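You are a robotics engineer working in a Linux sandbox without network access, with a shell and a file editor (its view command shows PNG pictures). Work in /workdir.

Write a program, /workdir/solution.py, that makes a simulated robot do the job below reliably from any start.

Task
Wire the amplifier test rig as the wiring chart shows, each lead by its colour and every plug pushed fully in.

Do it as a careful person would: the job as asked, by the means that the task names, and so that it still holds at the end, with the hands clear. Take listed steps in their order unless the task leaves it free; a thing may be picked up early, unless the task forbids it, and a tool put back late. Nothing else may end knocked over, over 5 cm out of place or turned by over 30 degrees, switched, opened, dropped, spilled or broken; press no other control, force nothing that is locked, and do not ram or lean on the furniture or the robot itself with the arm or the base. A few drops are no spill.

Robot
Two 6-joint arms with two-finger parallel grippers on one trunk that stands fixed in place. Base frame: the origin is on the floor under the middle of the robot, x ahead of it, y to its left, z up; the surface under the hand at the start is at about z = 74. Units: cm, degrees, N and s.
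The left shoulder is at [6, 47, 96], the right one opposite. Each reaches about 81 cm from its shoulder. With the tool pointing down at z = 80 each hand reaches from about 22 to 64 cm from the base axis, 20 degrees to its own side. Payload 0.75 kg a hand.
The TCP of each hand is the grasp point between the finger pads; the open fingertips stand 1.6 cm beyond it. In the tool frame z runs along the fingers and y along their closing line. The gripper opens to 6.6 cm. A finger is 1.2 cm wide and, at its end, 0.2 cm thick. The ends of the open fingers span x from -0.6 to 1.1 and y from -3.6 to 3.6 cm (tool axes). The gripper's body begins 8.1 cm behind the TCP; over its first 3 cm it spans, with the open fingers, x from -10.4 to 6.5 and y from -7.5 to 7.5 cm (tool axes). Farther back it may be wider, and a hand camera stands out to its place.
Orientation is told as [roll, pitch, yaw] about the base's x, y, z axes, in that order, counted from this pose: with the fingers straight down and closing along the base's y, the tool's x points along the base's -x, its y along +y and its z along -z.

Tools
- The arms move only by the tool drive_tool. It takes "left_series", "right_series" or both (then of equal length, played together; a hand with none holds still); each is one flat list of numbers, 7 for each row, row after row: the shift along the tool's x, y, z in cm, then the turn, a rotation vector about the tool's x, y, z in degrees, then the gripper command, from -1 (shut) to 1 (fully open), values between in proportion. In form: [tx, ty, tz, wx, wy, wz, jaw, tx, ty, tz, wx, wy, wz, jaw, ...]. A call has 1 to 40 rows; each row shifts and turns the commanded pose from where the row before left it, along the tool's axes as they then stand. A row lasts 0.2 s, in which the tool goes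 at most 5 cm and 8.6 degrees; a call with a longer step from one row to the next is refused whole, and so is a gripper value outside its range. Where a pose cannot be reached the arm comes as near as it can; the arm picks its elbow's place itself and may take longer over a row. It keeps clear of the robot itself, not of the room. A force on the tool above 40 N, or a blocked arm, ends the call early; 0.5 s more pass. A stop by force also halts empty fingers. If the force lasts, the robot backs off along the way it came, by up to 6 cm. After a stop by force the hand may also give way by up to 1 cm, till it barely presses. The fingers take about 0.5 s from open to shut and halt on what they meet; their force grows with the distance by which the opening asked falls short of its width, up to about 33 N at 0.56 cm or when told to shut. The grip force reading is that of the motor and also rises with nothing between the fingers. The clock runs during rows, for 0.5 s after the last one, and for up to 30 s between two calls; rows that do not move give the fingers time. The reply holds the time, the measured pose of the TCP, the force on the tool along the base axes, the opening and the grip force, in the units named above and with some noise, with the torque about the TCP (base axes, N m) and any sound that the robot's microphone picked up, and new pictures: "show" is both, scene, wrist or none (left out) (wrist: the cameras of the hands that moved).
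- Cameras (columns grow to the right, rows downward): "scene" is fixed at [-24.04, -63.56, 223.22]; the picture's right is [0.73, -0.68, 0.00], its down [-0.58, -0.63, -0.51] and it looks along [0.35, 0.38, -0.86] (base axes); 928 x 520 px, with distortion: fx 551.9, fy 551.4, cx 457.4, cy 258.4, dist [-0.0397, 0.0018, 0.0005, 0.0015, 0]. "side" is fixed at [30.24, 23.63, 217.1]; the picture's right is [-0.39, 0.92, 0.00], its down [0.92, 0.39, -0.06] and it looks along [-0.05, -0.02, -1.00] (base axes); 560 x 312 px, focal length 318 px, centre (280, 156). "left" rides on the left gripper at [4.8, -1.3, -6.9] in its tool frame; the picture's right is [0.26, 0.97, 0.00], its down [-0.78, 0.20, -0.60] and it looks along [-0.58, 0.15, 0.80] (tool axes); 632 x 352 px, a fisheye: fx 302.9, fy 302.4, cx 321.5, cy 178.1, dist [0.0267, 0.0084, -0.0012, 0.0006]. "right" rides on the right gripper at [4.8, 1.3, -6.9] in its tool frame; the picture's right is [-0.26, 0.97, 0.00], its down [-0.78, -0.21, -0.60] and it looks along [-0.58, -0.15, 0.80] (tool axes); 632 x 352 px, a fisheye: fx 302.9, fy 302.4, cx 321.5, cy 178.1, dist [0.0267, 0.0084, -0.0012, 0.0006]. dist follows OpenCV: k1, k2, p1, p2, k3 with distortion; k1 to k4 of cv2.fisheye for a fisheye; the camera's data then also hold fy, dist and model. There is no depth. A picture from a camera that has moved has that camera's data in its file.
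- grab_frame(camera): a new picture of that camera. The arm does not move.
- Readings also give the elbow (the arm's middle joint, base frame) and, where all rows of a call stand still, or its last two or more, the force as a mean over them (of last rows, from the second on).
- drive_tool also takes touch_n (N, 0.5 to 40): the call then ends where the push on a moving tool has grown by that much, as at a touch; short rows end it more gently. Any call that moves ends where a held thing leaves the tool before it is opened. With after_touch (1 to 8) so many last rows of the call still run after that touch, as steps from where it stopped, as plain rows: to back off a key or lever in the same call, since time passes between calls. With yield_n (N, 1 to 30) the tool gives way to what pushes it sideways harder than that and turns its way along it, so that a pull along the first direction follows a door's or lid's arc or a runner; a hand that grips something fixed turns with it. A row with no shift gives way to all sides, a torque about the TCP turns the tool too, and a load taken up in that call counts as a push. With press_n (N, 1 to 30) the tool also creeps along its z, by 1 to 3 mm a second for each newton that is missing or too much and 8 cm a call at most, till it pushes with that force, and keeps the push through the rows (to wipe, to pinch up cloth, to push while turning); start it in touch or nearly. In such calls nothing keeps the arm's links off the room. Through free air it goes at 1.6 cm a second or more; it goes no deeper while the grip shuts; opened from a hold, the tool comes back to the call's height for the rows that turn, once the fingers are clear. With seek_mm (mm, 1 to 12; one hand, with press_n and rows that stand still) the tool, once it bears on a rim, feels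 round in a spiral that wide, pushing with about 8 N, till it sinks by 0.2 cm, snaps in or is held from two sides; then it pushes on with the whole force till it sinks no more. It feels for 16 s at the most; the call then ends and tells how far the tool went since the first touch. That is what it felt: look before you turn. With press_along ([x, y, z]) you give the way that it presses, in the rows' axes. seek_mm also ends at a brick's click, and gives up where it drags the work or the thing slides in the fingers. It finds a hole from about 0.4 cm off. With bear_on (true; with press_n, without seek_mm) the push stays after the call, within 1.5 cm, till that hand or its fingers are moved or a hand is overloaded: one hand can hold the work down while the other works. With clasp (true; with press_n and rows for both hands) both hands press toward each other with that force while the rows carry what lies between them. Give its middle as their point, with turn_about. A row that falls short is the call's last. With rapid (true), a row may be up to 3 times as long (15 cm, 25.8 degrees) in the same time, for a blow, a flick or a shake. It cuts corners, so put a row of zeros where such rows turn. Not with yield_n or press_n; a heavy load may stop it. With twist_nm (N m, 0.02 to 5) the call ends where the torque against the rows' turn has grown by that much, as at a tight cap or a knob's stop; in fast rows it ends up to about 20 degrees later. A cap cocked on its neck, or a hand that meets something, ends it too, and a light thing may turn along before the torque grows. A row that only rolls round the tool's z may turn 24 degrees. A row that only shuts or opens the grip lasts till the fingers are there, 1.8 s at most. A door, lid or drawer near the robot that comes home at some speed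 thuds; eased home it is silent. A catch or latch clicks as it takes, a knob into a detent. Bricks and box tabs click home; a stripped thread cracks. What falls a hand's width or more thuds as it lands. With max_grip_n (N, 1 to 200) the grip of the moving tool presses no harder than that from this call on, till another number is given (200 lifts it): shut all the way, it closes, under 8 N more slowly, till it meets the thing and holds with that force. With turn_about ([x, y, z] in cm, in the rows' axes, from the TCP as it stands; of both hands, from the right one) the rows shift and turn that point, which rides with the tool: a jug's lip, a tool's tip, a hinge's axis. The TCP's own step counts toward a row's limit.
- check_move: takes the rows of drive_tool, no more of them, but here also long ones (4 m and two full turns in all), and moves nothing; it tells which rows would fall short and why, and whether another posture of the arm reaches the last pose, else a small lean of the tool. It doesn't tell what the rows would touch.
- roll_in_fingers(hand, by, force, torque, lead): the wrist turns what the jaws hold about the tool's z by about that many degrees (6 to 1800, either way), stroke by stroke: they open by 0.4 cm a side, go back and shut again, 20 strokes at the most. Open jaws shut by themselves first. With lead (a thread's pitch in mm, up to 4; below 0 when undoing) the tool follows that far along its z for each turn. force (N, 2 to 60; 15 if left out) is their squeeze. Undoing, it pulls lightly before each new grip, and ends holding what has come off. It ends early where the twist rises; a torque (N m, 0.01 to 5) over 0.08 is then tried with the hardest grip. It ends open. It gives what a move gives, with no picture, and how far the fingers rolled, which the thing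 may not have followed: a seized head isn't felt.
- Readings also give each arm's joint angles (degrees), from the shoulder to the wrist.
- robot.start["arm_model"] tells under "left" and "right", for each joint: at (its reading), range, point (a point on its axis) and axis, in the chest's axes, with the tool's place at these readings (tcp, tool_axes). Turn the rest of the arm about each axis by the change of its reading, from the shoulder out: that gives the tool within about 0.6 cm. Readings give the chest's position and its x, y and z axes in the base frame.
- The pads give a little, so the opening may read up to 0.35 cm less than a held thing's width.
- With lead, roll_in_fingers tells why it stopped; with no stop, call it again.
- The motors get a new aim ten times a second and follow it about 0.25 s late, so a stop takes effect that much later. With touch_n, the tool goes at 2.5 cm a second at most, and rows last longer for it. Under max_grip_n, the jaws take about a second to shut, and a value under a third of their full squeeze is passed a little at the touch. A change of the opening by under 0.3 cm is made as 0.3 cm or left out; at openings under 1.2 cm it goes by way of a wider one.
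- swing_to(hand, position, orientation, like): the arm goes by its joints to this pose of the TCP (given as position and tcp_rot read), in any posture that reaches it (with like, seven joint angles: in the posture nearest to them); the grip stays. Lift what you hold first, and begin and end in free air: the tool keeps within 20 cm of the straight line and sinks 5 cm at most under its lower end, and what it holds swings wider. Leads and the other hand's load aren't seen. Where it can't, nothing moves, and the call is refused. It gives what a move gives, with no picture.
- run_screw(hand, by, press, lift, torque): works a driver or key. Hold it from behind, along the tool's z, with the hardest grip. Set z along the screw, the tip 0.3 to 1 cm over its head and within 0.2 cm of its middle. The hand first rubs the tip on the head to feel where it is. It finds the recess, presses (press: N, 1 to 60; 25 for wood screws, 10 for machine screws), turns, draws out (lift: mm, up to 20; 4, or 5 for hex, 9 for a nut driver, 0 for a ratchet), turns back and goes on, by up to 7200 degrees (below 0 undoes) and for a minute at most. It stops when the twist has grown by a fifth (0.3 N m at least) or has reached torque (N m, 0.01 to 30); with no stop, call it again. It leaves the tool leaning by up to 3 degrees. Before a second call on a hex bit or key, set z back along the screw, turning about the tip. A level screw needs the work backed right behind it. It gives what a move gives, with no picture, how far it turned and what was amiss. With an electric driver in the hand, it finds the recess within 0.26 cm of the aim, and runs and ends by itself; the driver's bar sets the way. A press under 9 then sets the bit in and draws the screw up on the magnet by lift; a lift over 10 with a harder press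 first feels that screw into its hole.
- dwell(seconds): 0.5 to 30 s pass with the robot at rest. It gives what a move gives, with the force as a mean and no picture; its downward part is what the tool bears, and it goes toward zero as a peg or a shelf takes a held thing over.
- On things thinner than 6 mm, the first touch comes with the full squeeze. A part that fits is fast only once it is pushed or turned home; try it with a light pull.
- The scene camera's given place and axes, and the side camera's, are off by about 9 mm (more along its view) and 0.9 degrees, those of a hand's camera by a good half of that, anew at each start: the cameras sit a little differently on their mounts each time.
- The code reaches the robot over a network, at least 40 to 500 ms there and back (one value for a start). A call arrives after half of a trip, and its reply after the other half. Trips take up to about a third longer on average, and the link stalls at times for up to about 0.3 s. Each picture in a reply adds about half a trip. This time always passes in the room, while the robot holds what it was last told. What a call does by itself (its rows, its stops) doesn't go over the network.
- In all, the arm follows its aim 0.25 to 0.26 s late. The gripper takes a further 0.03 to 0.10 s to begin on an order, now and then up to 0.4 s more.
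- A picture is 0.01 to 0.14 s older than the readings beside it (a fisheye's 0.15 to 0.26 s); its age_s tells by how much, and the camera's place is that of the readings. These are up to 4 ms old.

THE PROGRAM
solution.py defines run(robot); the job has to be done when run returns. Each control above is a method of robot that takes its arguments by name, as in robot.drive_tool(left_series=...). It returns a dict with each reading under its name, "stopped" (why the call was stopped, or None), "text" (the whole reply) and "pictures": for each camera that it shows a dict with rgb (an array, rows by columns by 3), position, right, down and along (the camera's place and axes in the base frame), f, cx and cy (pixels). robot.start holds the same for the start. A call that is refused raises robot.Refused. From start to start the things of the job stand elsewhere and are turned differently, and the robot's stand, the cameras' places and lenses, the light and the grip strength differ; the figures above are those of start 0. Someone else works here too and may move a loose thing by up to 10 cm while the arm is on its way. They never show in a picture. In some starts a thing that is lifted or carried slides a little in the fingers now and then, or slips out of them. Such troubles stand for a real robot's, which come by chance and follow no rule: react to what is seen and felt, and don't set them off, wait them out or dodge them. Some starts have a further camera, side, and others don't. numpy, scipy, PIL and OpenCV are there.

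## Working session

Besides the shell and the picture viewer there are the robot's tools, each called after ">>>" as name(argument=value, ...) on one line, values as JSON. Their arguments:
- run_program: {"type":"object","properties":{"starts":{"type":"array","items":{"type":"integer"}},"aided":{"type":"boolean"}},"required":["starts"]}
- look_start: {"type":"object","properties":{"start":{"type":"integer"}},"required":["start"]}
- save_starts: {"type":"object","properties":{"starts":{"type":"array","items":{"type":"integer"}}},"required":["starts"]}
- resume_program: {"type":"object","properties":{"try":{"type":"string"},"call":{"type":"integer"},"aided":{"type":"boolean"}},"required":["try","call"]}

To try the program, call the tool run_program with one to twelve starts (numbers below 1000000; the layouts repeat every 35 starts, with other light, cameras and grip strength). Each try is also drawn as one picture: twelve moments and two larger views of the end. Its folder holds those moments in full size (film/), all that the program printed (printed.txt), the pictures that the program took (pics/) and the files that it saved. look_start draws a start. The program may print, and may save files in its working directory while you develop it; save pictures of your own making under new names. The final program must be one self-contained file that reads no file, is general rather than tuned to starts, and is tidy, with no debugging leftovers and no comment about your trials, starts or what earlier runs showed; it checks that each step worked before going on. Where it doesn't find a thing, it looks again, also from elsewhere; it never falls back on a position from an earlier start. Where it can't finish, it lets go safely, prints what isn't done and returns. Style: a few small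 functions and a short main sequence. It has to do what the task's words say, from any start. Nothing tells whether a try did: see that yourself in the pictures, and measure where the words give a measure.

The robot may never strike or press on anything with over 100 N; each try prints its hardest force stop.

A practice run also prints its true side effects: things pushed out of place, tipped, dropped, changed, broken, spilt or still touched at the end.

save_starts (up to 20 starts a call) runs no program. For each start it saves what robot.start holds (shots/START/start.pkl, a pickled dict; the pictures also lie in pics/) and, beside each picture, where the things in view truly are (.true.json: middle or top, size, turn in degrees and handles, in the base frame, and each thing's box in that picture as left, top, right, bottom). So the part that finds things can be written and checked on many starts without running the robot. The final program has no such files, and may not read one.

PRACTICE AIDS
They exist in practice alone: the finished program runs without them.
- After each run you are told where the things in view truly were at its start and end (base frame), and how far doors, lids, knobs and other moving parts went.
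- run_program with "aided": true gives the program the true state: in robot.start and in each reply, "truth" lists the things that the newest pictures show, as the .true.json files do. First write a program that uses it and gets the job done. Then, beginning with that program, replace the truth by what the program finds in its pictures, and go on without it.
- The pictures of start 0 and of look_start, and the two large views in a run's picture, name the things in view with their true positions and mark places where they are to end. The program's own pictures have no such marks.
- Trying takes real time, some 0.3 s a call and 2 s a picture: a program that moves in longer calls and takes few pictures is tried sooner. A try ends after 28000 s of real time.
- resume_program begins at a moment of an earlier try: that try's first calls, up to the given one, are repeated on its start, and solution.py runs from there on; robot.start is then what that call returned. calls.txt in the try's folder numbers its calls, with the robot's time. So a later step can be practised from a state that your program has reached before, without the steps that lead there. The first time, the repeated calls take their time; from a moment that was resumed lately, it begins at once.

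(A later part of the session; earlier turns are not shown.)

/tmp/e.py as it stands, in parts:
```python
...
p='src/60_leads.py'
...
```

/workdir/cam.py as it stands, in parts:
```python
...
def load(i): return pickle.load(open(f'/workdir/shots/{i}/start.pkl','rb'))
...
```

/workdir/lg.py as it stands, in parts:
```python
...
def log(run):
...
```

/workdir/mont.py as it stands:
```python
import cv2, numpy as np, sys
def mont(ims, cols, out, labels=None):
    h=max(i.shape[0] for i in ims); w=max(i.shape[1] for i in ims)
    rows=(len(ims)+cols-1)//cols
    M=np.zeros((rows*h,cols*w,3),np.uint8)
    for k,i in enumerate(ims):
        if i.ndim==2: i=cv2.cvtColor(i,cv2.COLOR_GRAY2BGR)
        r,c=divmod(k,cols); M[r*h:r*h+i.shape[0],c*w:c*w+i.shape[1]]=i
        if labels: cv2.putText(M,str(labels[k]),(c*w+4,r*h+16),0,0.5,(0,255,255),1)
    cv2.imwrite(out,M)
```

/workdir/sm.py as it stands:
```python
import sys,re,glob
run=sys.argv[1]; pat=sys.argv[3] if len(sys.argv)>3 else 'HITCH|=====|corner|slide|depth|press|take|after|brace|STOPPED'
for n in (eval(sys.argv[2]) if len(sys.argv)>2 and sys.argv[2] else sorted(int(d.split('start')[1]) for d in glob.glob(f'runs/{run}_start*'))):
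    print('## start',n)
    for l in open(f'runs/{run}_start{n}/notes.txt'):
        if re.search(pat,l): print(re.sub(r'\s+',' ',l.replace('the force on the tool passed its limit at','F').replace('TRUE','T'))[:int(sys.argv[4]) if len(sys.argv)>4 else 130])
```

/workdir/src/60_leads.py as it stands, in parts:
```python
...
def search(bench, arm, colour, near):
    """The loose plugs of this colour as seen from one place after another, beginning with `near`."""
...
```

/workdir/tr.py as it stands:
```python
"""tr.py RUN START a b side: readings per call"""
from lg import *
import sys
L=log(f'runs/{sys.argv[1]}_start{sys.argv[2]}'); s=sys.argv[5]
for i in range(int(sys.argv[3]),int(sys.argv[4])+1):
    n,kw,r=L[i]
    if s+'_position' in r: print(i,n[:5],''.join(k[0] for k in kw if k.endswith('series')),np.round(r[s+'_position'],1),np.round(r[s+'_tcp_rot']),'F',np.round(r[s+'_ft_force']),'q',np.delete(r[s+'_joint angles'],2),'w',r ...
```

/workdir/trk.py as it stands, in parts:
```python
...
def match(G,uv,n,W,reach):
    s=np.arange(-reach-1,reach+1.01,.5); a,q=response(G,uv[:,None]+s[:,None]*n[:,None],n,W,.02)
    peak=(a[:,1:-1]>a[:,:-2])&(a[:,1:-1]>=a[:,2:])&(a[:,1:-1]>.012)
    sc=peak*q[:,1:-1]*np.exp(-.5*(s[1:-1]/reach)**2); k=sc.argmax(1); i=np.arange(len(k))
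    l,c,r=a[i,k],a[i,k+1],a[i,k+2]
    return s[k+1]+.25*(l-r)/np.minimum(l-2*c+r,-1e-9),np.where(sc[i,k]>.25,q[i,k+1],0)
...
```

View /workdir/v/a.png

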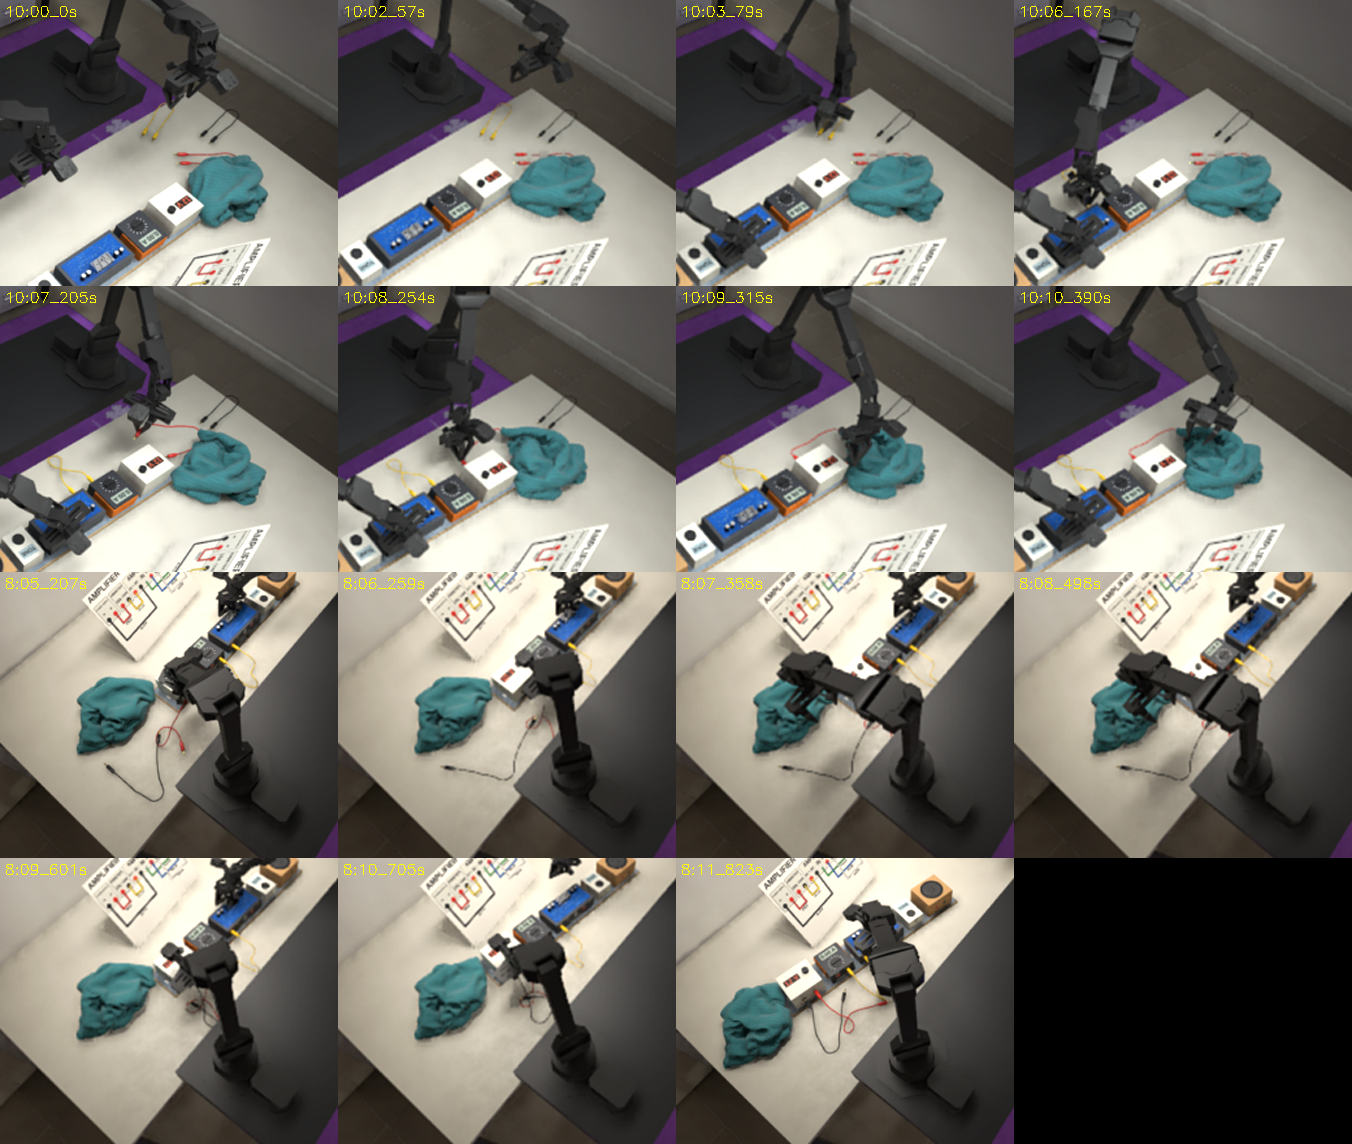

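```bash
cd /workdir; cat lg.py; cat > s1.py <<'E'
from lg import *
import sys,glob
run=sys.argv[1]
for d in sorted(glob.glob(f'runs/{run}_start*'),key=lambda d:int(d.split('start')[1])):
    L=log(d); first={}; out={}
    for i,(n,kw,r) in enumerate(L):
        if n not in('start','grab_frame'): continue
        for t in r.get('truth',[]):
            if 'plug' in t['name'] or 'lead' in t['name']: continue
            c=np.array(t['centre']); first.setdefault(t['name'],c)
            if 'shirt' in t['name'].lower(): out.setdefault(t['name'],[]).append(tuple((c-first[t['name']])[:2].round(1).tolist()))
    print(d.split('start')[1],{k:v[1:] for k,v in out.items()})
    del L
E
python s1.py 042; python - <<'E'
import json,glob
t=json.load(open(sorted(glob.glob('/workdir/shots/10/pics/*scene.true.json'))[0]))
for x in (t if isinstance(t,list) else t.get('things',t)): print(x)
E
```

```text
import pickle, glob, numpy as np, cv2
def log(run):
    d=glob.glob(f'/workdir/runs/{run:03d}_*')[0] if isinstance(run,int) else run
    out=[]
    with open(d+'/log.pkl','rb') as f:
        while True:
            try: out.append(pickle.load(f))
            except EOFError: break
    return out
0 {}
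6 {}
7 {}
8 {}
10 {}
12 {}
13 {}
14 {}
19 {}
25 {}
33 {}
34 {}
{'name': 'patch lead', 'centre': [49.3, 62.9, 74.4], 'corners': [[42.8, 56.9, 74.6], [45.9, 54.7, 74.6], [54.5, 67.9, 74.6], [51.6, 69.6, 74.3]], 'top_z': 74.7, 'box': [689, 199, 741, 212]}
{'name': 'banana plug', 'centre': [41.4, 54.8, 74.6], 'size': [1.1, 1.1, 5.1], 'yaw': 145.0, 'tilt': 90, 'foot_top_z': [74.0, 75.1], 'box': [671, 199, 689, 203]}
{'name': 'banana plug', 'centre': [44.5, 52.6, 74.6], 'size': [1.1, 1.1, 5.1], 'yaw': 145.0, 'tilt': 90, 'foot_top_z': [74.0, 75.1], 'box': [674, 209, 692, 213]}
{'name': 'patch lead', 'centre': [25.1, 63.3, 74.2], 'corners': [[21.2, 69.3, 74.2], [26.5, 54.5, 74.6], [30.0, 55.9, 74.6], [24.5, 70.5, 74.2]], 'top_z': 74.6, 'box': [642, 144, 673, 177]}
{'name': 'banana plug', 'centre': [27.4, 52.2, 74.6], 'size': [1.1, 1.1, 5.1], 'yaw': -159.0, 'tilt': 90, 'foot_top_z': [74.0, 75.1], 'box': [635, 171, 644, 181]}
{'name': 'banana plug', 'centre': [30.9, 53.6, 74.6], 'size': [1.1, 1.1, 5.1], 'yaw': -159.0, 'tilt': 90, 'foot_top_z': [74.0, 75.1], 'box': [647, 176, 655, 187]}
{'name': 'patch lead', 'centre': [39.8, 79.9, 74.2], 'corners': [[37.0, 86.9, 74.2], [39.2, 71.0, 74.6], [43.0, 71.6, 74.6], [40.4, 87.3, 74.2]], 'top_z': 74.6, 'box': [710, 151, 745, 180]}
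{'name': 'banana plug', 'centre': [39.6, 68.5, 74.6], 'size': [1.1, 1.1, 5.1], 'yaw': -172.0, 'tilt': 90, 'foot_top_z': [74.0, 75.1], 'box': [701, 173, 711, 183]}
{'name': 'banana plug', 'centre': [43.4, 69.1, 74.6], 'size': [1.1, 1.1, 5.1], 'yaw': -172.0, 'tilt': 90, 'foot_top_z': [74.0, 75.1], 'box': [711, 180, 721, 189]}
{'name': 'patch lead', 'centre': [26.1, -71.0, 74.2], 'corners': [[23.5, -77.6, 74.2], [26.6, -78.0, 74.2], [29.5, -62.8, 74.6], [25.7, -62.1, 74.6]], 'top_z': 74.6, 'box': [229, 371, 300, 414]}
{'name': 'jack plug', 'centre': [26.1, -59.7, 74.6], 'size': [1.1, 1.1, 4.9], 'yaw': -10.0, 'tilt': 90, 'foot_top_z': [74.0, 75.1], 'box': [295, 364, 315, 373]}
{'name': 'jack plug', 'centre': [29.9, -60.4, 74.6], 'size': [1.1, 1.1, 4.9], 'yaw': -10.0, 'tilt': 90, 'foot_top_z': [74.0, 75.1], 'box': [299, 378, 320, 387]}
{'name': 'patch lead', 'centre': [36.8, -71.7, 74.2], 'corners': [[34.4, -63.1, 74.6], [35.6, -78.8, 74.2], [38.9, -78.9, 74.2], [38.2, -62.9, 74.6]], 'top_z': 74.6, 'box': [244, 402, 317, 461]}
{'name': 'banana plug', 'centre': [34.3, -60.6, 74.6], 'size': [1.1, 1.1, 5.1], 'yaw': 3.0, 'tilt': 90, 'foot_top_z': [74.0, 75.1], 'box': [307, 390, 327, 405]}
{'name': 'banana plug', 'centre': [38.1, -60.4, 74.6], 'size': [1.1, 1.1, 5.1], 'yaw': 3.0, 'tilt': 90, 'foot_top_z': [74.0, 75.1], 'box': [316, 403, 336, 417]}
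{'name': 'patch lead', 'centre': [43.5, -71.3, 74.2], 'corners': [[41.6, -62.7, 74.6], [42.1, -78.3, 74.2], [45.3, -78.1, 74.2], [45.4, -62.7, 74.6]], 'top_z': 74.6, 'box': [258, 427, 332, 486]}
```

```bash
cd /workdir; cat > s2.py <<'E'
import pickle,json,glob,numpy as np,cv2
from mont import mont
ims=[];lab=[]
for n in range(35):
    S=pickle.load(open(f'shots/{n}/start.pkl','rb')); p=S['pictures']['scene']
    t=json.load(open(sorted(glob.glob(f'shots/{n}/pics/*scene.true.json'))[0])); t=t if isinstance(t,list) else t['things']
    leads=[x for x in t if x['name']=='patch lead']
    rig=[x for x in t if 'lead' not in x['name'] and 'plug' not in x['name']]
    L=[x for x in leads if x['centre'][1]>0]; R=[x for x in leads if x['centre'][1]<0]
    mx=lambda A:round(max(c[0] for x in A for c in x['corners']),1); mn=lambda A:round(min(c[0] for x in A for c in x['corners']),1)
    print(n,'L',mn(L),mx(L),'R',mn(R),mx(R),[(x['name'],x['centre']) for x in rig][:2])
    c=np.mean([x['centre'] for x in L],0)+(6,0,0); d=c-p['position']; v=np.array([d@p['right'],d@p['down'],d@p['along']]); u=(p['cx']+p['f']*v[0]/v[2],p['cy']+p['f']*v[1]/v[2])
    a=cv2.getRectSubPix(np.ascontiguousarray(p['rgb'][...,::-1]),(150,120),(float(u[0]),float(u[1])))
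    ims.append(cv2.resize(a,None,fx=1.4,fy=1.4,interpolation=cv2.INTER_CUBIC)); lab.append(str(n))
mont(ims,7,'v/a.png',lab)
E
python s2.py
```

```text
0 L 19.0 39.7 R 23.6 45.0 []
1 L 24.8 58.6 R 26.0 45.4 []
2 L 27.4 45.2 R 24.5 44.7 []
3 L 19.2 45.1 R 21.2 44.3 []
4 L 25.0 46.6 R 22.4 47.7 []
5 L 18.3 50.6 R 20.8 45.4 []
6 L 17.5 45.0 R 18.6 41.4 []
7 L 13.0 51.5 R 20.8 40.4 []
8 L 21.3 40.1 R 20.8 42.1 []
9 L 11.6 39.1 R 16.5 42.0 []
10 L 21.2 54.5 R 23.5 45.4 []
11 L 12.7 50.4 R 21.8 40.4 []
12 L 19.8 49.3 R 23.0 40.4 []
13 L 18.6 48.4 R 28.2 40.3 []
14 L 28.0 51.3 R 18.1 42.0 []
15 L 19.5 41.2 R 20.2 42.9 []
16 L 23.2 46.0 R 23.7 43.1 []
17 L 26.2 47.6 R 25.5 47.5 []
18 L 25.3 54.7 R 24.3 45.3 []
19 L 23.5 43.8 R 26.0 45.0 []
20 L 22.8 48.4 R 24.9 45.9 []
21 L 26.6 46.9 R 25.1 45.4 []
22 L 21.3 44.4 R 17.5 41.0 []
23 L 28.9 49.3 R 24.0 45.4 []
24 L 21.5 39.8 R 20.9 39.3 []
25 L 17.5 37.1 R 19.6 38.8 []
26 L 15.5 44.1 R 15.4 40.0 []
27 L 19.5 49.4 R 27.2 45.4 []
28 L 23.1 45.2 R 20.7 39.0 []
29 L 22.0 37.8 R 24.5 46.5 []
30 L 16.0 42.1 R 20.6 40.1 []
31 L 27.7 50.4 R 25.5 45.8 []
32 L 25.3 49.9 R 19.4 45.6 []
33 L 32.2 55.3 R 28.4 46.2 []
34 L 21.9 41.9 R 14.7 41.7 []
```

View /workdir/v/a.png

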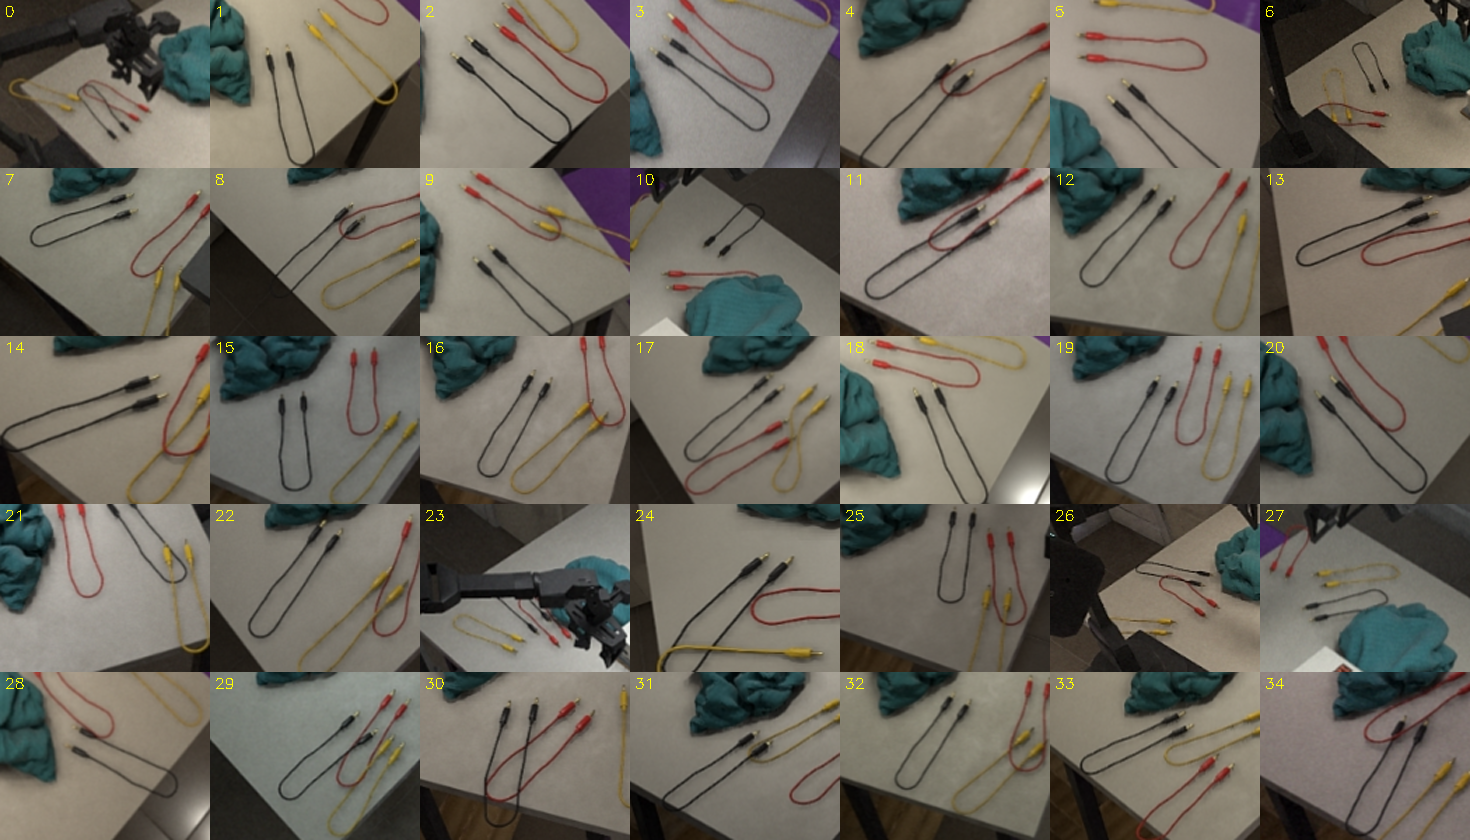

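```bash
cd /workdir; python tr.py 042 33 21 32 right; python - <<'E'
from lg import *
L=log('runs/042_start33')
for i in (27,28,29): print(i,{k:(v if not k.endswith('series') else len(v)//7) for k,v in L[i][1].items()},L[i][2]['text'][:900],'\n')
E
python tr.py 042 8 282 288 right
```

```text
21 drive l [ 52.4 -20.8  87.8] [ 21. -24.  -8.] F [ 0. -0. -8.] q [28.  24.1 98.4  9.1 26.7 24.4] w 0.0  
22 drive r [50.  -6.7 86.3] [ 33. -14.  -9.] F [-14. -11.   2.] q [38.1 35.8 82.7 26.7 30.6 23. ] w 0.0  
23 drive r [51.4 -2.6 82.4] [ 33. -14.  -9.] F [-15. -13.   4.] q [40.8 46.3 71.1 22.7 30.3 28.8] w 0.0  
24 drive r [51.5 -1.7 80.8] [ 34. -15.  -9.] F [-17. -16.  14.] q [41.5 48.7 70.3 24.2 27.9 28.2] w 0.0  
25 drive r [51.2 -1.6 80.7] [ 33. -15.  -8.] F [13.  6. 15.] q [41.7 48.7 70.2 23.8 28.4 26.9] w 0.0  
26 drive r [51.1 -1.6 80.7] [ 33. -16.  -7.] F [13.  3. 17.] q [41.8 48.7 70.2 23.6 28.5 26.6] w 0.0  
27 drive r [51.1 -1.6 80.7] [ 33. -15.  -7.] F [10.  0. 21.] q [41.8 48.7 70.3 23.5 28.4 26.9] w 0.0  
28 drive l [51.  -1.4 80.9] [ 33. -16.  -7.] F [-3. -2. -0.] q [42.  48.6 70.  23.3 28.8 27.1] w 0.0  
29 drive l [51.  -1.4 80.9] [ 33. -16.  -7.] F [-3. -2.  0.] q [42.  48.6 70.  23.3 28.8 27.1] w 0.0  
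30 drive l [51.  -1.4 80.9] [ 33. -16.  -7.] F [-2. -2.  0.] q [41.9 48.6 70.  23.3 28.8 27.1] w 0.0  
31 drive l [51.  -1.4 80.9] [ 33. -16.  -7.] F [-3. -2.  1.] q [41.9 48.6 70.  23.3 28.8 27.1] w 0.0  
32 drive l [51.  -1.5 80.9] [ 33. -16.  -7.] F [-1. -2.  0.] q [41.9 48.6 70.  23.3 28.8 27.1] w 0.0  
27 {'show': 'none', 'right_series': 5} time: 64.1
left_position: [29.0, 69.51, 95.46]
left_tcp_rot: [-3.4, 15.6, 0.5]
left_ft_force: [-6.1, -5.6, -2.1]
left_torque: [0.13, -0.21, 0.0]
left_gripper_width: 6.55
left_gripper_force: 0.1
left_joint angles: [-40.0, 5.7, 0.0, 105.0, -7.2, 83.7, -37.4]
left_elbow: [12.8, 52.7, 125.3]
right_position: [51.06, -1.57, 80.68]
right_tcp_rot: [33.1, -15.4, -7.3]
right_ft_force: [9.7, 0.3, 20.8]
right_torque: [-0.87, -0.06, -0.45]
right_gripper_width: 0.0
right_gripper_force: 25.6
right_joint angles: [41.8, 48.7, 0.0, 70.3, 23.5, 28.4, 26.9]
right_elbow: [25.71, -29.4, 111.31]
right joints allow a turn about the tool's z of: [150.0, -200.0]
chest position: [-0.01, 0.01, 96.0]
chest axes: [[1.0, 0.0, 0.0001], [0.0, 1.0, -0.0001], [-0.0001, 0.0001, 1.0]] 

28 {'show': 'wrist', 'left_series': 3} time: 65.9
left_position: [29.31, 69.09, 95.77]
left_tcp_rot: [-3.7, 14.7, 0.2]
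left_ft_force: [4.8, 5.9, -4.3]
left_mean force: [3.71, 4.15, -5.16]
left_torque: [0.25, -0.2, -0.03]
left_gripper_width: 6.55
left_gripper_force: 0.1
left_joint angles: [-39.5, 5.1, 0.0, 105.0, -6.4, 83.8, -37.4]
left_elbow: [12.59, 52.52, 125.4]
right_position: [50.98, -1.4, 80.93]
right_tcp_rot: [33.1, -15.5, -7.0]
right_ft_force: [-3.4, -2.1, -0.2]
right_mean force: [-3.32, -2.22, 0.16]
right_torque: [0.15, -0.21, -0.13]
right_gripper_width: 0.0
right_gripper_force: 0.1
right_joint angles: [42.0, 48.6, 0.0, 70.0, 23.3, 28.8, 27.1]
right_elbow: [25.59, -29.29, 111.41]
left joints allow a turn about the tool's z of: [130.0, -210.0]
chest position: [-0.01, 0.0, 96.0]
chest axes: [[1.0, 0.0, 0.0], [0.0, 1.0, 0.0], [0.0, 0.0, 1.0]] 

29 {'show': 'none', 'left_series': 10} time: 68.8
left_position: [32.88, 68.83, 91.34]
left_tcp_rot: [0.2, -3.6, -61.4]
left_ft_force: [0.8, -0.5, 5.6]
left_torque: [-0.16, 0.31, -0.01]
left_gripper_width: 4.14
left_gripper_force: 0.2
left_joint angles: [-41.1, 4.6, 0.0, 113.5, 3.9, 62.5, -104.4]
left_elbow: [12.31, 52.51, 125.38]
right_position: [51.0, -1.42, 80.92]
right_tcp_rot: [33.1, -15.5, -7.0]
right_ft_force: [-2.6, -1.5, 0.4]
right_torque: [0.17, -0.14, -0.13]
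right_gripper_width: 0.0
right_gripper_force: 0.0
right_joint angles: [42.0, 48.6, 0.0, 70.0, 23.3, 28.8, 27.1]
right_elbow: [25.7, -29.31, 111.4]
left joints allow a turn about the tool's z of: [70.0, -280.0]
chest position: [-0.01, 0.0, 96.0]
chest axes: [[1.0, 0.0, 0.0], [0.0, 1.0, 0.0], [0.0, 0.0, 1.0]] 

282 drive r [48.1  3.6 80.3] [ 30. -16.  -4.] F [ 5. -5. 17.] q [48.3 53.2 61.  11.6 33.4 39.7] w 0.0  
283 drive r [48.   3.6 80.3] [ 30. -16.  -4.] F [14.  3. 22.] q [48.3 53.1 61.1 11.5 33.4 39.7] w 0.0  
284 drive r [48.   3.6 80.3] [ 29. -17.  -3.] F [18.  1. 27.] q [48.3 53.1 61.1 11.6 33.4 39.2] w 0.0  
285 drive l [48.   3.6 80.3] [ 29. -17.  -3.] F [18.  1. 26.] q [48.3 53.1 61.1 11.5 33.5 39.2] w 0.0  
286 drive l [48.   3.7 80.4] [ 30. -17.  -3.] F [2. 3. 0.] q [48.4 53.1 60.9 11.6 33.6 39.3] w 0.0  
287 drive l [48.   3.6 80.4] [ 30. -17.  -3.] F [ 2.  2. -0.] q [48.4 53.1 60.9 11.6 33.6 39.3] w 0.0  
288 drive l [48.   3.6 80.4] [ 30. -17.  -3.] F [ 2.  1. -0.] q [48.4 53.1 61.  11.6 33.5 39.3] w 0.0  
```

```bash
cd /workdir; cat > s3.py <<'E'
import re,glob,sys
run=sys.argv[1]
for d in sorted(glob.glob(f'runs/{run}_start*'),key=lambda d:int(d.split('start')[1])):
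    rows=[];cur=None;br=''
    for l in open(d+'/notes.txt'):
        w=l.split()
        if len(w)<3: continue
        if w[2]=='brace': br=re.sub(r'\s+',' ',l.split('brace')[1].strip()); br=br.split()[0][:2]+' '+' '.join(re.findall(r'\[[^\]]*\]',br)[1:]).replace('.','')
        if w[2]=='=====':
            m=re.match(r'\S+ \S+ ===== (\w+) (.*?) (15|60) ',l); 
            if not cur or cur[0]!=m[2]: cur=[m[2],br,[]]; rows.append(cur)
        if w[2]=='press' and cur: cur[2].append(w[3]+'*'*(w[4]=='True'))
        if w[2]=='behind' and cur: cur[2].append('B' if '1.95' in l[:40] else 'G')
        if w[2]=='STOPPED' and cur: cur[2].append('STOP')
    print('##',d.split('start')[1])
    for s,b,p in rows:
        p=' '.join(p).replace('18 24 30 35 40 45','>45').replace('24 30 35 40 45','>45').replace('18 27 34 40 45','>45')
        if len(sys.argv)<3 or re.search(sys.argv[2],s): print('  ',s.ljust(9),b.ljust(30),p[:120])
E
python s3.py 042
```

```text
## 0
   COM       21 [15 6 16] [68 24 28]        18 24 30 35*
   DC +      11 [14 3 17] [68 24 27]        18 24 30 35*
   supply +  32 [13 3 17] [68 24 28]        18 24 30*
   10A       23 [12 2 17] [68 24 28]        18 24 30*
   supply -  36 [12 2 16] [68 24 28]        18 24 30 35 40 B 18 27 STOP
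   DC -      8. [ 9 -0 17] [63 20 29]       STOP
## 6
   COM       14 [15 6 18] [64 18 31]        >45 B 18 27 34*
   DC +      9. [11 -2 18] [65 18 31]       >45*
   supply +  28 [11 -2 19] [65 19 31]       STOP >45 B >45 G >45*
   10A       16 [22 16 12] [61 13 31]       18 24 30*
   supply -  30 [10 4 14] [61 14 31]        18 24 30 35 40 B 18 27*
   DC -      8. [11 1 16] [80 24 23]        18 24 30 35 40*
   OUT       13 [ 9 1 17] [66 21 29]        >45*
   IN        8. [11 -3 16] [90 44 23]       18 >45 B >45 G >45 B 18 27 34 40*
   speaker + 23 [15 -5 16] [67 21 29]       >45 B 18 27 34*
   SPK +     8. [13 -3 16] [84 35 23]       18 24 30 35 40*
   speaker - 25 [20 -9 21] [62 19 30]       18 27 24 30 35*
   SPK -     9. [ 7 1 14] [82 30 22]        18 24 30 35*
## 7
   COM       8. [ 9 2 21] [75 29 25]        18 24 30*
   DC +      9. [17 5 14] [93 50 21]        18 24*
   supply +  19 [18 8 16] [71 26 26]        18 24 30*
   10A       9. [12 3 18] [71 26 26]        18 24*
   supply -  23 [11 3 16] [71 26 26]        >45*
   DC -      8. [ 9 2 14] [98 56 20]        18 24 30 35*
   OUT       22 [ 5 3 15] [63 14 28]        18 24 30 35*
   IN        8. [10 -1 16] [63 14 29]       18 24 30*
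   speaker + 32 [11 -0 17] [63 14 29]       18 24 30*
   SPK +     10 [10 -1 16] [63 14 29]       >45*
   speaker - 36 [10 -2 16] [63 14 29]       18 24 30*
   SPK -     13 [10 -1 16] [63 14 29]       18 24* STOP STOP STOP STOP
## 8
   COM       14 [ 7 -0 16] [65 16 32]       18 27 >45*
   DC +      9. [11 -0 18] [65 16 33]       18 24*
   supply +  28 [10 -1 18] [65 16 33]       >45 B >45 G >45 B >45 G >45*
   supply -  30 [18 1 27] [61 11 33]        18 24 30 35 B 18 27 34 40 G 24 30 35 B 18 27 34 G 24 30 B 18 27 34 G 24 30 B 18 27 34 STOP
## 10
   COM       16 [ 6 -3 16] [65 23 31]       18 24 30 35*
   DC +      9. [11 1 17] [65 22 32]        18 24 30 35*
   supply +  30 [10 1 17] [65 22 32]        >45 B >45 G >45 B 18 27*
   10A       18 [ 4 -4 16] [64 17 31]       
## 12
   COM       10 [ 4 -5 17] [66 16 29]       18 24 30*
   DC +      9. [13 2 15] [82 30 23]        18 27 >45 B 18 27 34 40*
   supply +  23 [15 4 17] [66 17 28]        18 24 30 35*
   10A       12 [13 3 17] [67 17 29]        >45 B 18 27 34*
   supply -  25 [13 1 18] [67 17 29]        18 24 30 35 40*
   DC -      8. [ 8 -2 16] [89 37 21]       18 27 18 24 30 35 40*
   OUT       17 [ 21 -17 10] [64 23 29]     >45*
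   IN        8. [ 9 -1 16] [82 39 22]       18 24 30 35*
   speaker + 27 [ 20 -11 17] [68 23 27]     >45 B 18 27 34*
   SPK +     8. [13 -4 15] [68 23 27]       >45*
   speaker - 31 [13 -6 16] [68 23 27]       18 24 30*
   SPK -     9. [12 -4 15] [68 23 27]       >45*
## 13
   COM       10 [ 8 -3 17] [65 24 29]       >45*
   DC +      9. [14 1 18] [81 38 24]        STOP 18 24*
   supply +  23 [14 4 18] [67 26 28]        18 24 30 35*
   10A       14 [11 0 18] [67 26 29]        18 24 30 35*
   supply -  27 [10 0 19] [67 26 29]        18 24 30*
   DC -      8. [ 9 2 14] [87 45 23]        18 24 30 35*
   OUT       19 [ 6 4 18] [65 19 29]        18 24 30 35*
   IN        8. [ 6 2 16] [77 29 24]        18 24*
   speaker + 30 [ 4 9 24] [66 17 29]        18 24 30 35*
   SPK +     8. [13 1 28] [66 17 29]        18 27 24 STOP B >45 G 24 30 35*
   speaker - 31 [10 -2 11] [66 16 29]       18 24*
   SPK -     9. [10 -1 11] [66 16 30]       18 24 30 35*
## 14
   COM       28 [19 9 22] [69 23 32]        18 24 30 35*
   DC +      20 [15 3 21] [69 24 32]        18 27 >45*
   supply +  41 [16 4 21] [69 24 31]        18 24 30 35*
   10A       32 [15 2 21] [69 24 32]        18 24 30 35*
   supply -  45 [14 1 21] [69 24 31]        18 24 30 35 40 B >45 G 24 30 35 40 B >45 G >45 B >45 G 24 30*
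   DC -      12 [23 16 10] [62 13 30]       18 24 30* STOP
   OUT       8. [12 -2 20] [82 37 25]       18 24 30*
   IN        8. [14 -2 15] [104 62 26]      >45*
   speaker + 11 [10 -2 18] [62 24 30]       18 24*
   SPK +     8. [ 8 1 17] [101 60 23]       >45
   speaker - 15 [ 6 1 16] [62 22 29]        >45*
   SPK -     9. [16 -2 17] [98 56 20]       18 24 30 35*
## 19
   COM       8. [ 6 -2 19] [71 24 30]       >45*
   DC +      9. [ 6 -1 16] [89 43 24]       18 27 >45 >45 B >45* STOP STOP
   supply +  19 [7 4 1] [68 24 29]          18 24 30 35 40*
   10A       9. [ 4 1 -0] [68 24 30]        18 >45 B 18 27 34*
   supply -  23 [ 7 -0 2] [68 24 29]        18 24 30 35*
   DC -      8. [ 8 -1 16] [92 47 24]       18 24 30*
   OUT       24 [ 24 -12 17] [62 21 31]     18 24 30*
   IN        8. [10 -1 15] [62 21 31]       18 24 30*
   speaker + 34 [11 -2 16] [62 21 31]       18 24 30*
   SPK +     12 [11 -2 16] [62 21 31]       18 24 30*
   speaker - 38 [12 -2 16] [62 21 31]       >45 B 18 27*
   SPK -     16 [11 -1 15] [62 21 31]       18 24 30* STOP
## 25
   COM       14 [12 2 18] [67 20 27]        18 27 18 27 >45 B 18 27 34*
   DC +      9. [13 -2 17] [67 20 27]       18 24 30 35*
   supply +  28 [11 -2 17] [67 20 27]       18 24 30*
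   supply -  30 [23 14 17] [63 15 27]       18 24 30 35*
   DC -      8. [16 4 18] [82 29 20]        18 27 >45 B 18 27 34*
   OUT       13 [ 22 -14 13] [66 23 29]     18 24 30 35*
   IN        8. [17 -3 16] [90 47 22]       >45 B 18 27*
   speaker + 23 [ 20 -14 14] [66 24 28]     >45 B 18 27*
   SPK +     8. [18 -5 16] [84 36 22]       18 24 30*
   speaker - 27 [ 24 -13 17] [67 21 28]     18 24 30 35 40*
   SPK -     9. [11 -2 15] [79 30 23]       18 24 30*
## 33
   COM       28 [10 0 21] [70 23 28]        18 24 30 B 18 27 34 G 24 30 35 B 18 27 34 40 G 24 30 35 B 18 27 34 40 G 24 30 35 40 B 18 27 34 G
## 34
   COM       14 [11 2 16] [66 20 28]        18 24 30 35*
   DC +      9. [10 0 17] [66 20 29]        18 18 18 18 >45*
   supply +  28 [10 -2 19] [67 20 29]       18 24 30*
   10A       18 [10 -1 19] [67 20 29]       18 24 30 35*
   supply -  32 [10 -0 17] [66 20 29]       >45 B >45 G 24 30*
   DC -      8. [12 3 18] [77 28 24]        18 24*
   OUT       13 [ 23 -12 17] [65 17 29]     18 24 30 35*
   IN        8. [ 8 0 14] [91 42 21]        18 24*
   speaker + 23 [ 9 -0 15] [65 18 28]       18 24 30 35*
   SPK +     8. [ 6 2 18] [83 31 22]        18 24 30*
   speaker - 25 [20 -8 22] [62 16 30]       18 24 30 35 40*
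   SPK -     9. [ 6 4 16] [82 26 22]        18 24 30*
```

```bash
cd /workdir; grep -l -E "slipped out|left the tool" runs/0{36,40,41,42}*/notes.txt; grep -h -E "slipped out|left the tool|thud" runs/0{36,40,41,42}*/notes.txt | cut -c1-200; echo; python sm.py 042 "" "HITCH" 150 | grep -v "not where\|out of reach" | cut -c1-170; python sm.py 042 "[7,19]" "slide|shoved|STOPPED" 170 | tail -40
```

```text
runs/040_start33/notes.txt
runs/042_start0/notes.txt
105 t183 TEXT heard: thud, thud
80 t172 STOPPED stopped in row 4 (left hand): the held thing left the tool; the commanded pose is now the measured one
99 t212 TEXT heard: thud
100 t216 TEXT heard: thud, thud
94 t193 TEXT heard: thud
81 t154 TEXT heard: thud
74 t132 TEXT heard: thud
188 t338 STOPPED stopped in row 5 (left hand): the held thing left the tool; the commanded pose is now the measured one
107 t188 TEXT heard: thud

## start 0
188 t338 HITCH the arm was stopped @ plug_in>press_from_behind>press>bear>drive 
219 t399 HITCH no loose black plug was found @ connect>fetch 
267 t446 HITCH no loose black plug was found @ connect>fetch 
363 t521 HITCH the arm was stopped @ connect>fetch>take>set_jaws>drive 
364 t522 HITCH the plug was missed @ connect>fetch>take 
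387 t539 HITCH no loose black plug was found @ connect>fetch 
476 t616 HITCH the plug was missed @ connect>fetch>take 
476 t616 HITCH no loose black plug was found @ connect>fetch 
## start 6
114 t200 HITCH the arm was stopped @ connect>fetch>take>set_jaws>drive 
## start 7
431 t687 HITCH the arm was stopped @ slide_rig>shove>move>drive 
435 t692 HITCH the rig is not in sight @ slide_rig>locate_rig>sight_rig 
442 t705 HITCH the arm was stopped @ slide_rig>shove>move>drive 
446 t710 HITCH the rig is not in sight @ slide_rig>locate_rig>sight_rig 
454 t724 HITCH the arm was stopped @ slide_rig>shove>move>drive 
458 t729 HITCH the rig is not in sight @ slide_rig>locate_rig>sight_rig 
465 t744 HITCH the arm was stopped @ slide_rig>shove>move>drive 
## start 8
207 t385 HITCH no loose red plug was found @ connect>fetch 
223 t420 HITCH no loose red plug was found @ connect>fetch 
240 t455 HITCH no loose red plug was found @ connect>fetch 
257 t492 HITCH no loose red plug was found @ connect>fetch 
274 t528 HITCH no loose red plug was found @ connect>fetch 
407 t768 HITCH the rig is not in sight @ connect>plug_in>press_from_behind>move_grip>sight_rig 
411 t777 HITCH the arm was stopped @ connect>put_down>go>move>drive 
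419 t790 HITCH the rig is not in sight @ connect>locate_rig>sight_rig 
419 t790 HITCH the rig is not in sight @ connect>locate_rig>sight_rig 
420 t793 HITCH the rig is not in sight @ connect>locate_rig>sight_rig 
420 t793 HITCH the rig is not in sight @ connect>locate_rig>sight_rig 
421 t796 HITCH the rig is not in sight @ connect>locate_rig>sight_rig 
421 t796 HITCH the rig is not in sight @ connect>locate_rig>sight_rig 
422 t800 HITCH the rig is not in sight @ connect>locate_rig>sight_rig 
422 t800 HITCH the rig is not in sight @ connect>locate_rig>sight_rig 
422 t800 HITCH the rig is lost from sight @ connect>locate_rig 
433 t822 HITCH the rig is not in sight @ connect>slide_rig>locate_rig>sight_rig 
433 t822 HITCH the rig is not in sight @ connect>slide_rig>locate_rig>sight_rig 
## start 10
209 t418 HITCH no loose red plug was found @ connect>fetch 
## start 12
## start 13
79 t153 HITCH the arm was stopped @ connect>fetch>take>set_jaws>drive 
382 t692 HITCH the arm was stopped @ connect>plug_in>press>bear>drive 
## start 14
307 t526 HITCH the arm was stopped @ brace>hook_over>go>move>drive 
## start 19
98 t169 HITCH the plug is not in its socket @ connect>plug_in>press_from_behind 
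164 t278 HITCH the arm was stopped @ brace>hook_over>go>move>drive 
173 t292 HITCH the arm was stopped @ connect>brace>bear>drive 
534 t862 HITCH the arm was stopped @ slide_rig>shove>move>drive 
538 t866 HITCH the rig is not in sight @ slide_rig>locate_rig>sight_rig 
538 t866 HITCH the rig is not in sight @ slide_rig>locate_rig>sight_rig 
539 t869 HITCH the rig is not in sight @ slide_rig>locate_rig>sight_rig 
539 t869 HITCH the rig is not in sight @ slide_rig>locate_rig>sight_rig 
540 t872 HITCH the rig is not in sight @ slide_rig>locate_rig>sight_rig 
540 t872 HITCH the rig is not in sight @ slide_rig>locate_rig>sight_rig 
541 t875 HITCH the rig is not in sight @ slide_rig>locate_rig>sight_rig 
541 t875 HITCH the rig is not in sight @ slide_rig>locate_rig>sight_rig 
541 t875 HITCH the rig is lost from sight @ slide_rig>locate_rig 
## start 25
17 t49 HITCH the arm was stopped @ connect>slide_rig>shove>move>drive 
161 t314 HITCH no loose red plug was found @ connect>fetch 
178 t352 HITCH no loose red plug was found @ connect>fetch 
195 t390 HITCH no loose red plug was found @ connect>fetch 
212 t428 HITCH no loose red plug was found @ connect>fetch 
229 t467 HITCH no loose red plug was found @ connect>fetch 
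## start 33
165 t310 HITCH the rig could not be moved @ connect>slide_rig 
178 t340 HITCH the rig could not be moved @ connect>slide_rig 
## start 34
454 t724 STOPPED stopped in row 3 (right hand): F 40 N (the readings are from after the stop); the commanded pose is now the me 
454 t724 HITCH the arm was stopped @ slide_rig>shove>move>drive 
458 t729 HITCH the rig is not in sight @ slide_rig>locate_rig>sight_rig 
458 t729 slide miss [-4.16 -5.52] -8.46 
465 t744 STOPPED stopped in row 7 (right hand): F 40 N (the readings are from after the stop); the commanded pose is now the me 
465 t744 HITCH the arm was stopped @ slide_rig>shove>move>drive 
469 t748 slide miss [-2.03 -3.62] -8.42 
477 t762 shoved [-15. 8. 4.] [-21. -0. 5.] 
480 t767 slide miss [ 0.37 -0.63] -8.49 
## start 19
9 t28 slide miss [11.8 12.2] -7.55 
17 t43 shoved [18. -2. -3.] [25. -1. -1.] 
20 t48 slide miss [0.01 0.52] -7.78 
59 t110 slide miss [0.02 0.56] -7.72 
109 t193 slide miss [-1.88 0.33] -7.79 
158 t268 slide miss [-1.92 0.14] -7.74 
164 t278 STOPPED stopped in row 4 (right hand): F 40 N (the readings are from after the stop); the commanded pose is now the me 
168 t284 slide miss [-2.12 -0. ] -7.95 
173 t292 STOPPED stopped in row 1 (right hand): F 40 N (the readings are from after the stop); the commanded pose is now the me 
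205 t339 slide miss [-0.46 0.16] -7.53 
257 t418 slide miss [1.66 0.02] -7.51 
288 t466 slide miss [1.95 0.2 ] -7.53 
323 t523 slide miss [ 1.79 -0.16] -7.55 
361 t586 slide miss [ 1.49 -0.55] -7.63 
391 t631 slide miss [ 1.47 -0.63] -7.56 
426 t688 slide miss [ 1.19 -0.52] -7.63 
454 t733 slide miss [ 1.45 -0.63] -7.60 
498 t804 slide miss [ 1.32 -0.5 ] -7.69 
526 t847 slide miss [-10.49 -12.65] -7.66 
534 t862 STOPPED stopped in row 6 (right hand): F 40 N (the readings are from after the stop); the commanded pose is now the me 
534 t862 HITCH the arm was stopped @ slide_rig>shove>move>drive 
538 t866 HITCH the rig is not in sight @ slide_rig>locate_rig>sight_rig 
538 t866 HITCH the rig is not in sight @ slide_rig>locate_rig>sight_rig 
539 t869 HITCH the rig is not in sight @ slide_rig>locate_rig>sight_rig 
539 t869 HITCH the rig is not in sight @ slide_rig>locate_rig>sight_rig 
540 t872 HITCH the rig is not in sight @ slide_rig>locate_rig>sight_rig 
540 t872 HITCH the rig is not in sight @ slide_rig>locate_rig>sight_rig 
541 t875 HITCH the rig is not in sight @ slide_rig>locate_rig>sight_rig 
541 t875 HITCH the rig is not in sight @ slide_rig>locate_rig>sight_rig 
541 t875 HITCH the rig is lost from sight @ slide_rig>locate_rig 
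```

```bash
cd /workdir; python tr.py 042 7 428 434 right; python tr.py 042 7 428 434 left; python tr.py 042 7 474 479 right; python tr.py 042 19 531 535 right; for s in 6 12 13 14 34; do grep -E " move .* P$|shoved|slide miss" runs/042_start$s/notes.txt | tail -5 | sed 's/  */ /g' | cut -c1-210; done
```

```text
428 drive lr [ 33.9 -42.5  81.7] [  3. -10.  -6.] F [2. 1. 8.] q [  9.1   2.1 142.3   0.   25.   15.1] w 0.0  
429 drive lr [ 35.1 -42.7  81.8] [  3. -11.  -6.] F [-10.  -0.   1.] q [ 8.500e+00  3.600e+00  1.402e+02 -1.000e-01  2.500e+01  1.460e+01] w 0.0  
430 drive lr [ 36.7 -42.6  81.7] [  3. -10.  -7.] F [-25.   1.  13.] q [  8.    6.3 136.2   0.4  27.3  14. ] w 0.0  
431 drive lr [ 37.  -42.7  81.7] [  3. -10.  -7.] F [ 6. -0.  0.] q [  7.8   6.9 135.3   0.5  28.   13.9] w 0.0  STOP
432 drive lr [ 37.  -42.1  87.4] [ 4. -9. -6.] F [-0.  0. -8.] q [  8.   -2.3 132.    2.2  40.4  12.3] w 0.0  
433 swing  [ 37.  -42.1  87.4] [ 4. -9. -6.] F [ 1.  0. -8.] q [  8.   -2.3 131.9   2.2  40.4  12.3] w 0.0  
434 swing  [ 37.  -42.2  87.5] [ 4. -9. -6.] F [-5.  2. -4.] q [  8.   -2.3 131.8   2.1  40.6  12.3] w 0.0  
428 drive lr [33.9 24.9 81.4] [  0. -29.  -4.] F [ 3. -2.  4.] q [ 49.8  12.  135.2 -60.4  23.7 100.4] w 0.0  
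429 drive lr [34.9 25.  81.3] [  0. -28.  -3.] F [-7.  7.  3.] q [ 48.   13.  133.6 -58.1  23.6  97.2] w 0.0  
430 drive lr [37.  25.1 81.3] [  1. -28.  -3.] F [-13.   8.   3.] q [ 45.1  14.7 130.4 -55.5  23.1  91.8] w 0.0  
431 drive lr [37.4 25.  81.2] [  0. -28.  -3.] F [ 5. -5.  0.] q [ 44.5  15.4 129.4 -54.4  23.   90.3] w 0.0  STOP
432 drive lr [37.3 25.  87.2] [  1. -28.  -3.] F [-2.  3. -9.] q [ 44.9   5.8 127.2 -38.5  31.9  72.7] w 0.0  
433 swing  [37.4 25.1 87.2] [  1. -28.  -3.] F [-2.  0. -3.] q [ 44.6   5.7 127.2 -38.5  31.8  72.5] w 0.0  
434 swing  [37.5 25.1 87.3] [  1. -28.  -3.] F [-2. -1. -3.] q [ 44.6   5.7 127.1 -38.5  31.8  72.5] w 0.0  
474 drive lr [ 40.3 -42.8  81.5] [  3. -20.  -8.] F [-9.  0.  2.] q [  8.4   8.7 136.3  -9.1  15.1  24.3] w 0.0  
475 drive lr [ 41.9 -42.8  81.5] [  3. -20.  -8.] F [-14.   1.   2.] q [  7.8  10.6 132.8  -7.3  16.7  21.9] w 0.0  
476 drive lr [ 43.5 -42.8  81.6] [  3. -20.  -7.] F [-20.  -1.   3.] q [  7.2  12.7 129.3  -5.1  18.1  18.2] w 0.0  
477 drive lr [ 44.9 -42.9  81.7] [  3. -20.  -7.] F [-21.  -0.   5.] q [  6.7  14.3 126.3  -4.1  19.4  16.4] w 0.0  
478 drive lr [ 43.  -42.8  81.4] [  3. -20.  -6.] F [11.  1. -6.] q [  7.4  12.2 130.8  -6.6  16.7  19.1] w 0.0  
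479 drive lr [ 43.5 -42.7  87.7] [  4. -20.  -7.] F [ 0.  2. -9.] q [  6.8   3.2 126.7  -1.1  29.3  13.4] w 0.0  
531 drive lr [ 35.5 -41.9  81.3] [-0. -9. -2.] F [ 2. -1.  6.] q [ 11.4   6.2 137.4  -5.   28.1  18. ] w 0.0  
532 drive lr [ 36.2 -41.9  81.2] [ 0. -8. -4.] F [-9. -1.  3.] q [ 10.7   7.4 135.7  -3.7  28.9  17.4] w 0.0  
533 drive lr [ 37.9 -41.9  81.2] [ 0. -8. -4.] F [-27.  -0.  12.] q [ 10.3  10.  131.6  -3.6  31.   16.8] w 0.0  
534 drive lr [ 38.7 -41.9  81.3] [ 0. -7. -4.] F [3. 1. 2.] q [  9.8  11.1 129.3  -2.9  32.8  15.9] w 0.0  STOP
535 drive lr [ 38.7 -41.7  87. ] [ 0. -7. -4.] F [ -0.  -0. -10.] q [ 10.1   2.7 126.2  -2.   44.3  15.2] w 0.0  
583 t954 slide miss [ -9.5 -11.08] 2.58
595 t978 move l [ 45.3 36.6 81.6 0.1 -20.1 0.1] err [-0.03 0.01 0.02 0.11 -0.07 -0.07] w 0.00 F [-16. 3. 3.] lag [ 0.3 0.1 1.1 0.1 0.2 -0.1] v 0.30 P
595 t978 move r [ 45.4 -31.5 81.3 -0.6 -27.6 0.5] err [-0.26 -0.08 -0.33 -0.57 0.44 0.03] w 0.00 F [-20. -5. 4.] lag [ 0.7 0.6 1.1 -0.3 0.4 0.4] v 0.30 P
595 t978 shoved [-16. 3. 3.] [-20. -5. 4.]
598 t982 slide miss [0.01 0.06] 2.54
502 t812 slide miss [ -9.46 -10.4 ] -2.97
514 t836 move l [ 45.5 30.8 82.4 -1.1 -28.7 0.4] err [ 0.21 -0.25 0.75 -0.98 -0.7 -0.1 ] w 0.00 F [-14. 6. 3.] lag [ 0.2 0.4 1.2 -0.5 -0.5 0.7] v 0.30 P
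514 t836 move r [ 44.9 -36.8 81.4 0.2 -19.2 0.3] err [-0.43 0.2 -0.24 0.19 0.81 0.36] w 0.00 F [-23. -4. 2.] lag [ 0.6 0.2 1.3 0.9 0.8 -0.8] v 0.30 P
514 t836 shoved [-14. 6. 3.] [-23. -4. 2.]
517 t840 slide miss [ 0.39 -0.49] -3.01
470 t849 slide miss [-13.5 -12.6] -3.52
484 t878 move l [ 50. 30.4 81.5 0.1 -28. 0.2] err [-0.03 -0.05 -0.08 0.12 -0.04 0.15] w 0.00 F [-16. 4. 2.] lag [0.5 0.1 1. 0.3 0.3 0. ] v 0.30 P
484 t878 move r [ 49.8 -37.3 81.3 0.2 -19.5 0.4] err [-0.38 0.23 -0.28 0.18 0.52 0.32] w 0.00 F [-23. -2. 3.] lag [0.7 0.4 1.4 0.2 0.4 0.3] v 0.30 P
484 t878 shoved [-16. 4. 2.] [-23. -2. 3.]
487 t884 slide miss [ 0.14 -0.36] -3.29
547 t928 slide miss [-13.2 -12.74] 13.58
560 t955 move l [ 50. 47.4 81.9 -0.1 -10.4 0.5] err [-0.06 -0.2 0.31 -0.1 -0.36 -0.04] w 0.00 F [-15. 0. 4.] lag [ 0. 0.2 1. 0.3 -0. 0. ] v 0.30 P
560 t955 move r [ 50.6 -20. 81.4 0. -27.8 0.8] err [-0.14 0.42 -0.21 0.02 0.17 0.3 ] w 0.00 F [-23. -9. 3.] lag [1.3 0.6 0.6 0.2 0.6 0.6] v 0.30 P
560 t955 shoved [-15. 0. 4.] [-23. -9. 3.]
563 t959 slide miss [-0.16 -0.05] 13.92
558 t895 slide miss [-6.44 -5.02] 2.45
568 t915 move l [ 40.4 36.4 81.6 0. -20.3 0.1] err [ 0.2 -0.04 -0.03 0.02 -0.29 0.04] w 0.00 F [-16. 5. 2.] lag [ 0.5 0.5 0.5 0.3 0.8 -0.1] v 0.30 P
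568 t915 move r [ 39.9 -31.6 81.5 0.1 -27.8 0.1] err [-0.29 -0. -0.09 0.1 0.25 0.08] w 0.00 F [-20. -5. 5.] lag [ 0.7 0.4 0.9 2.2 0.5 -1.7] v 0.30 P
568 t915 shoved [-16. 5. 2.] [-20. -5. 5.]
571 t920 slide miss [ 0.13 -0.03] 2.64
```

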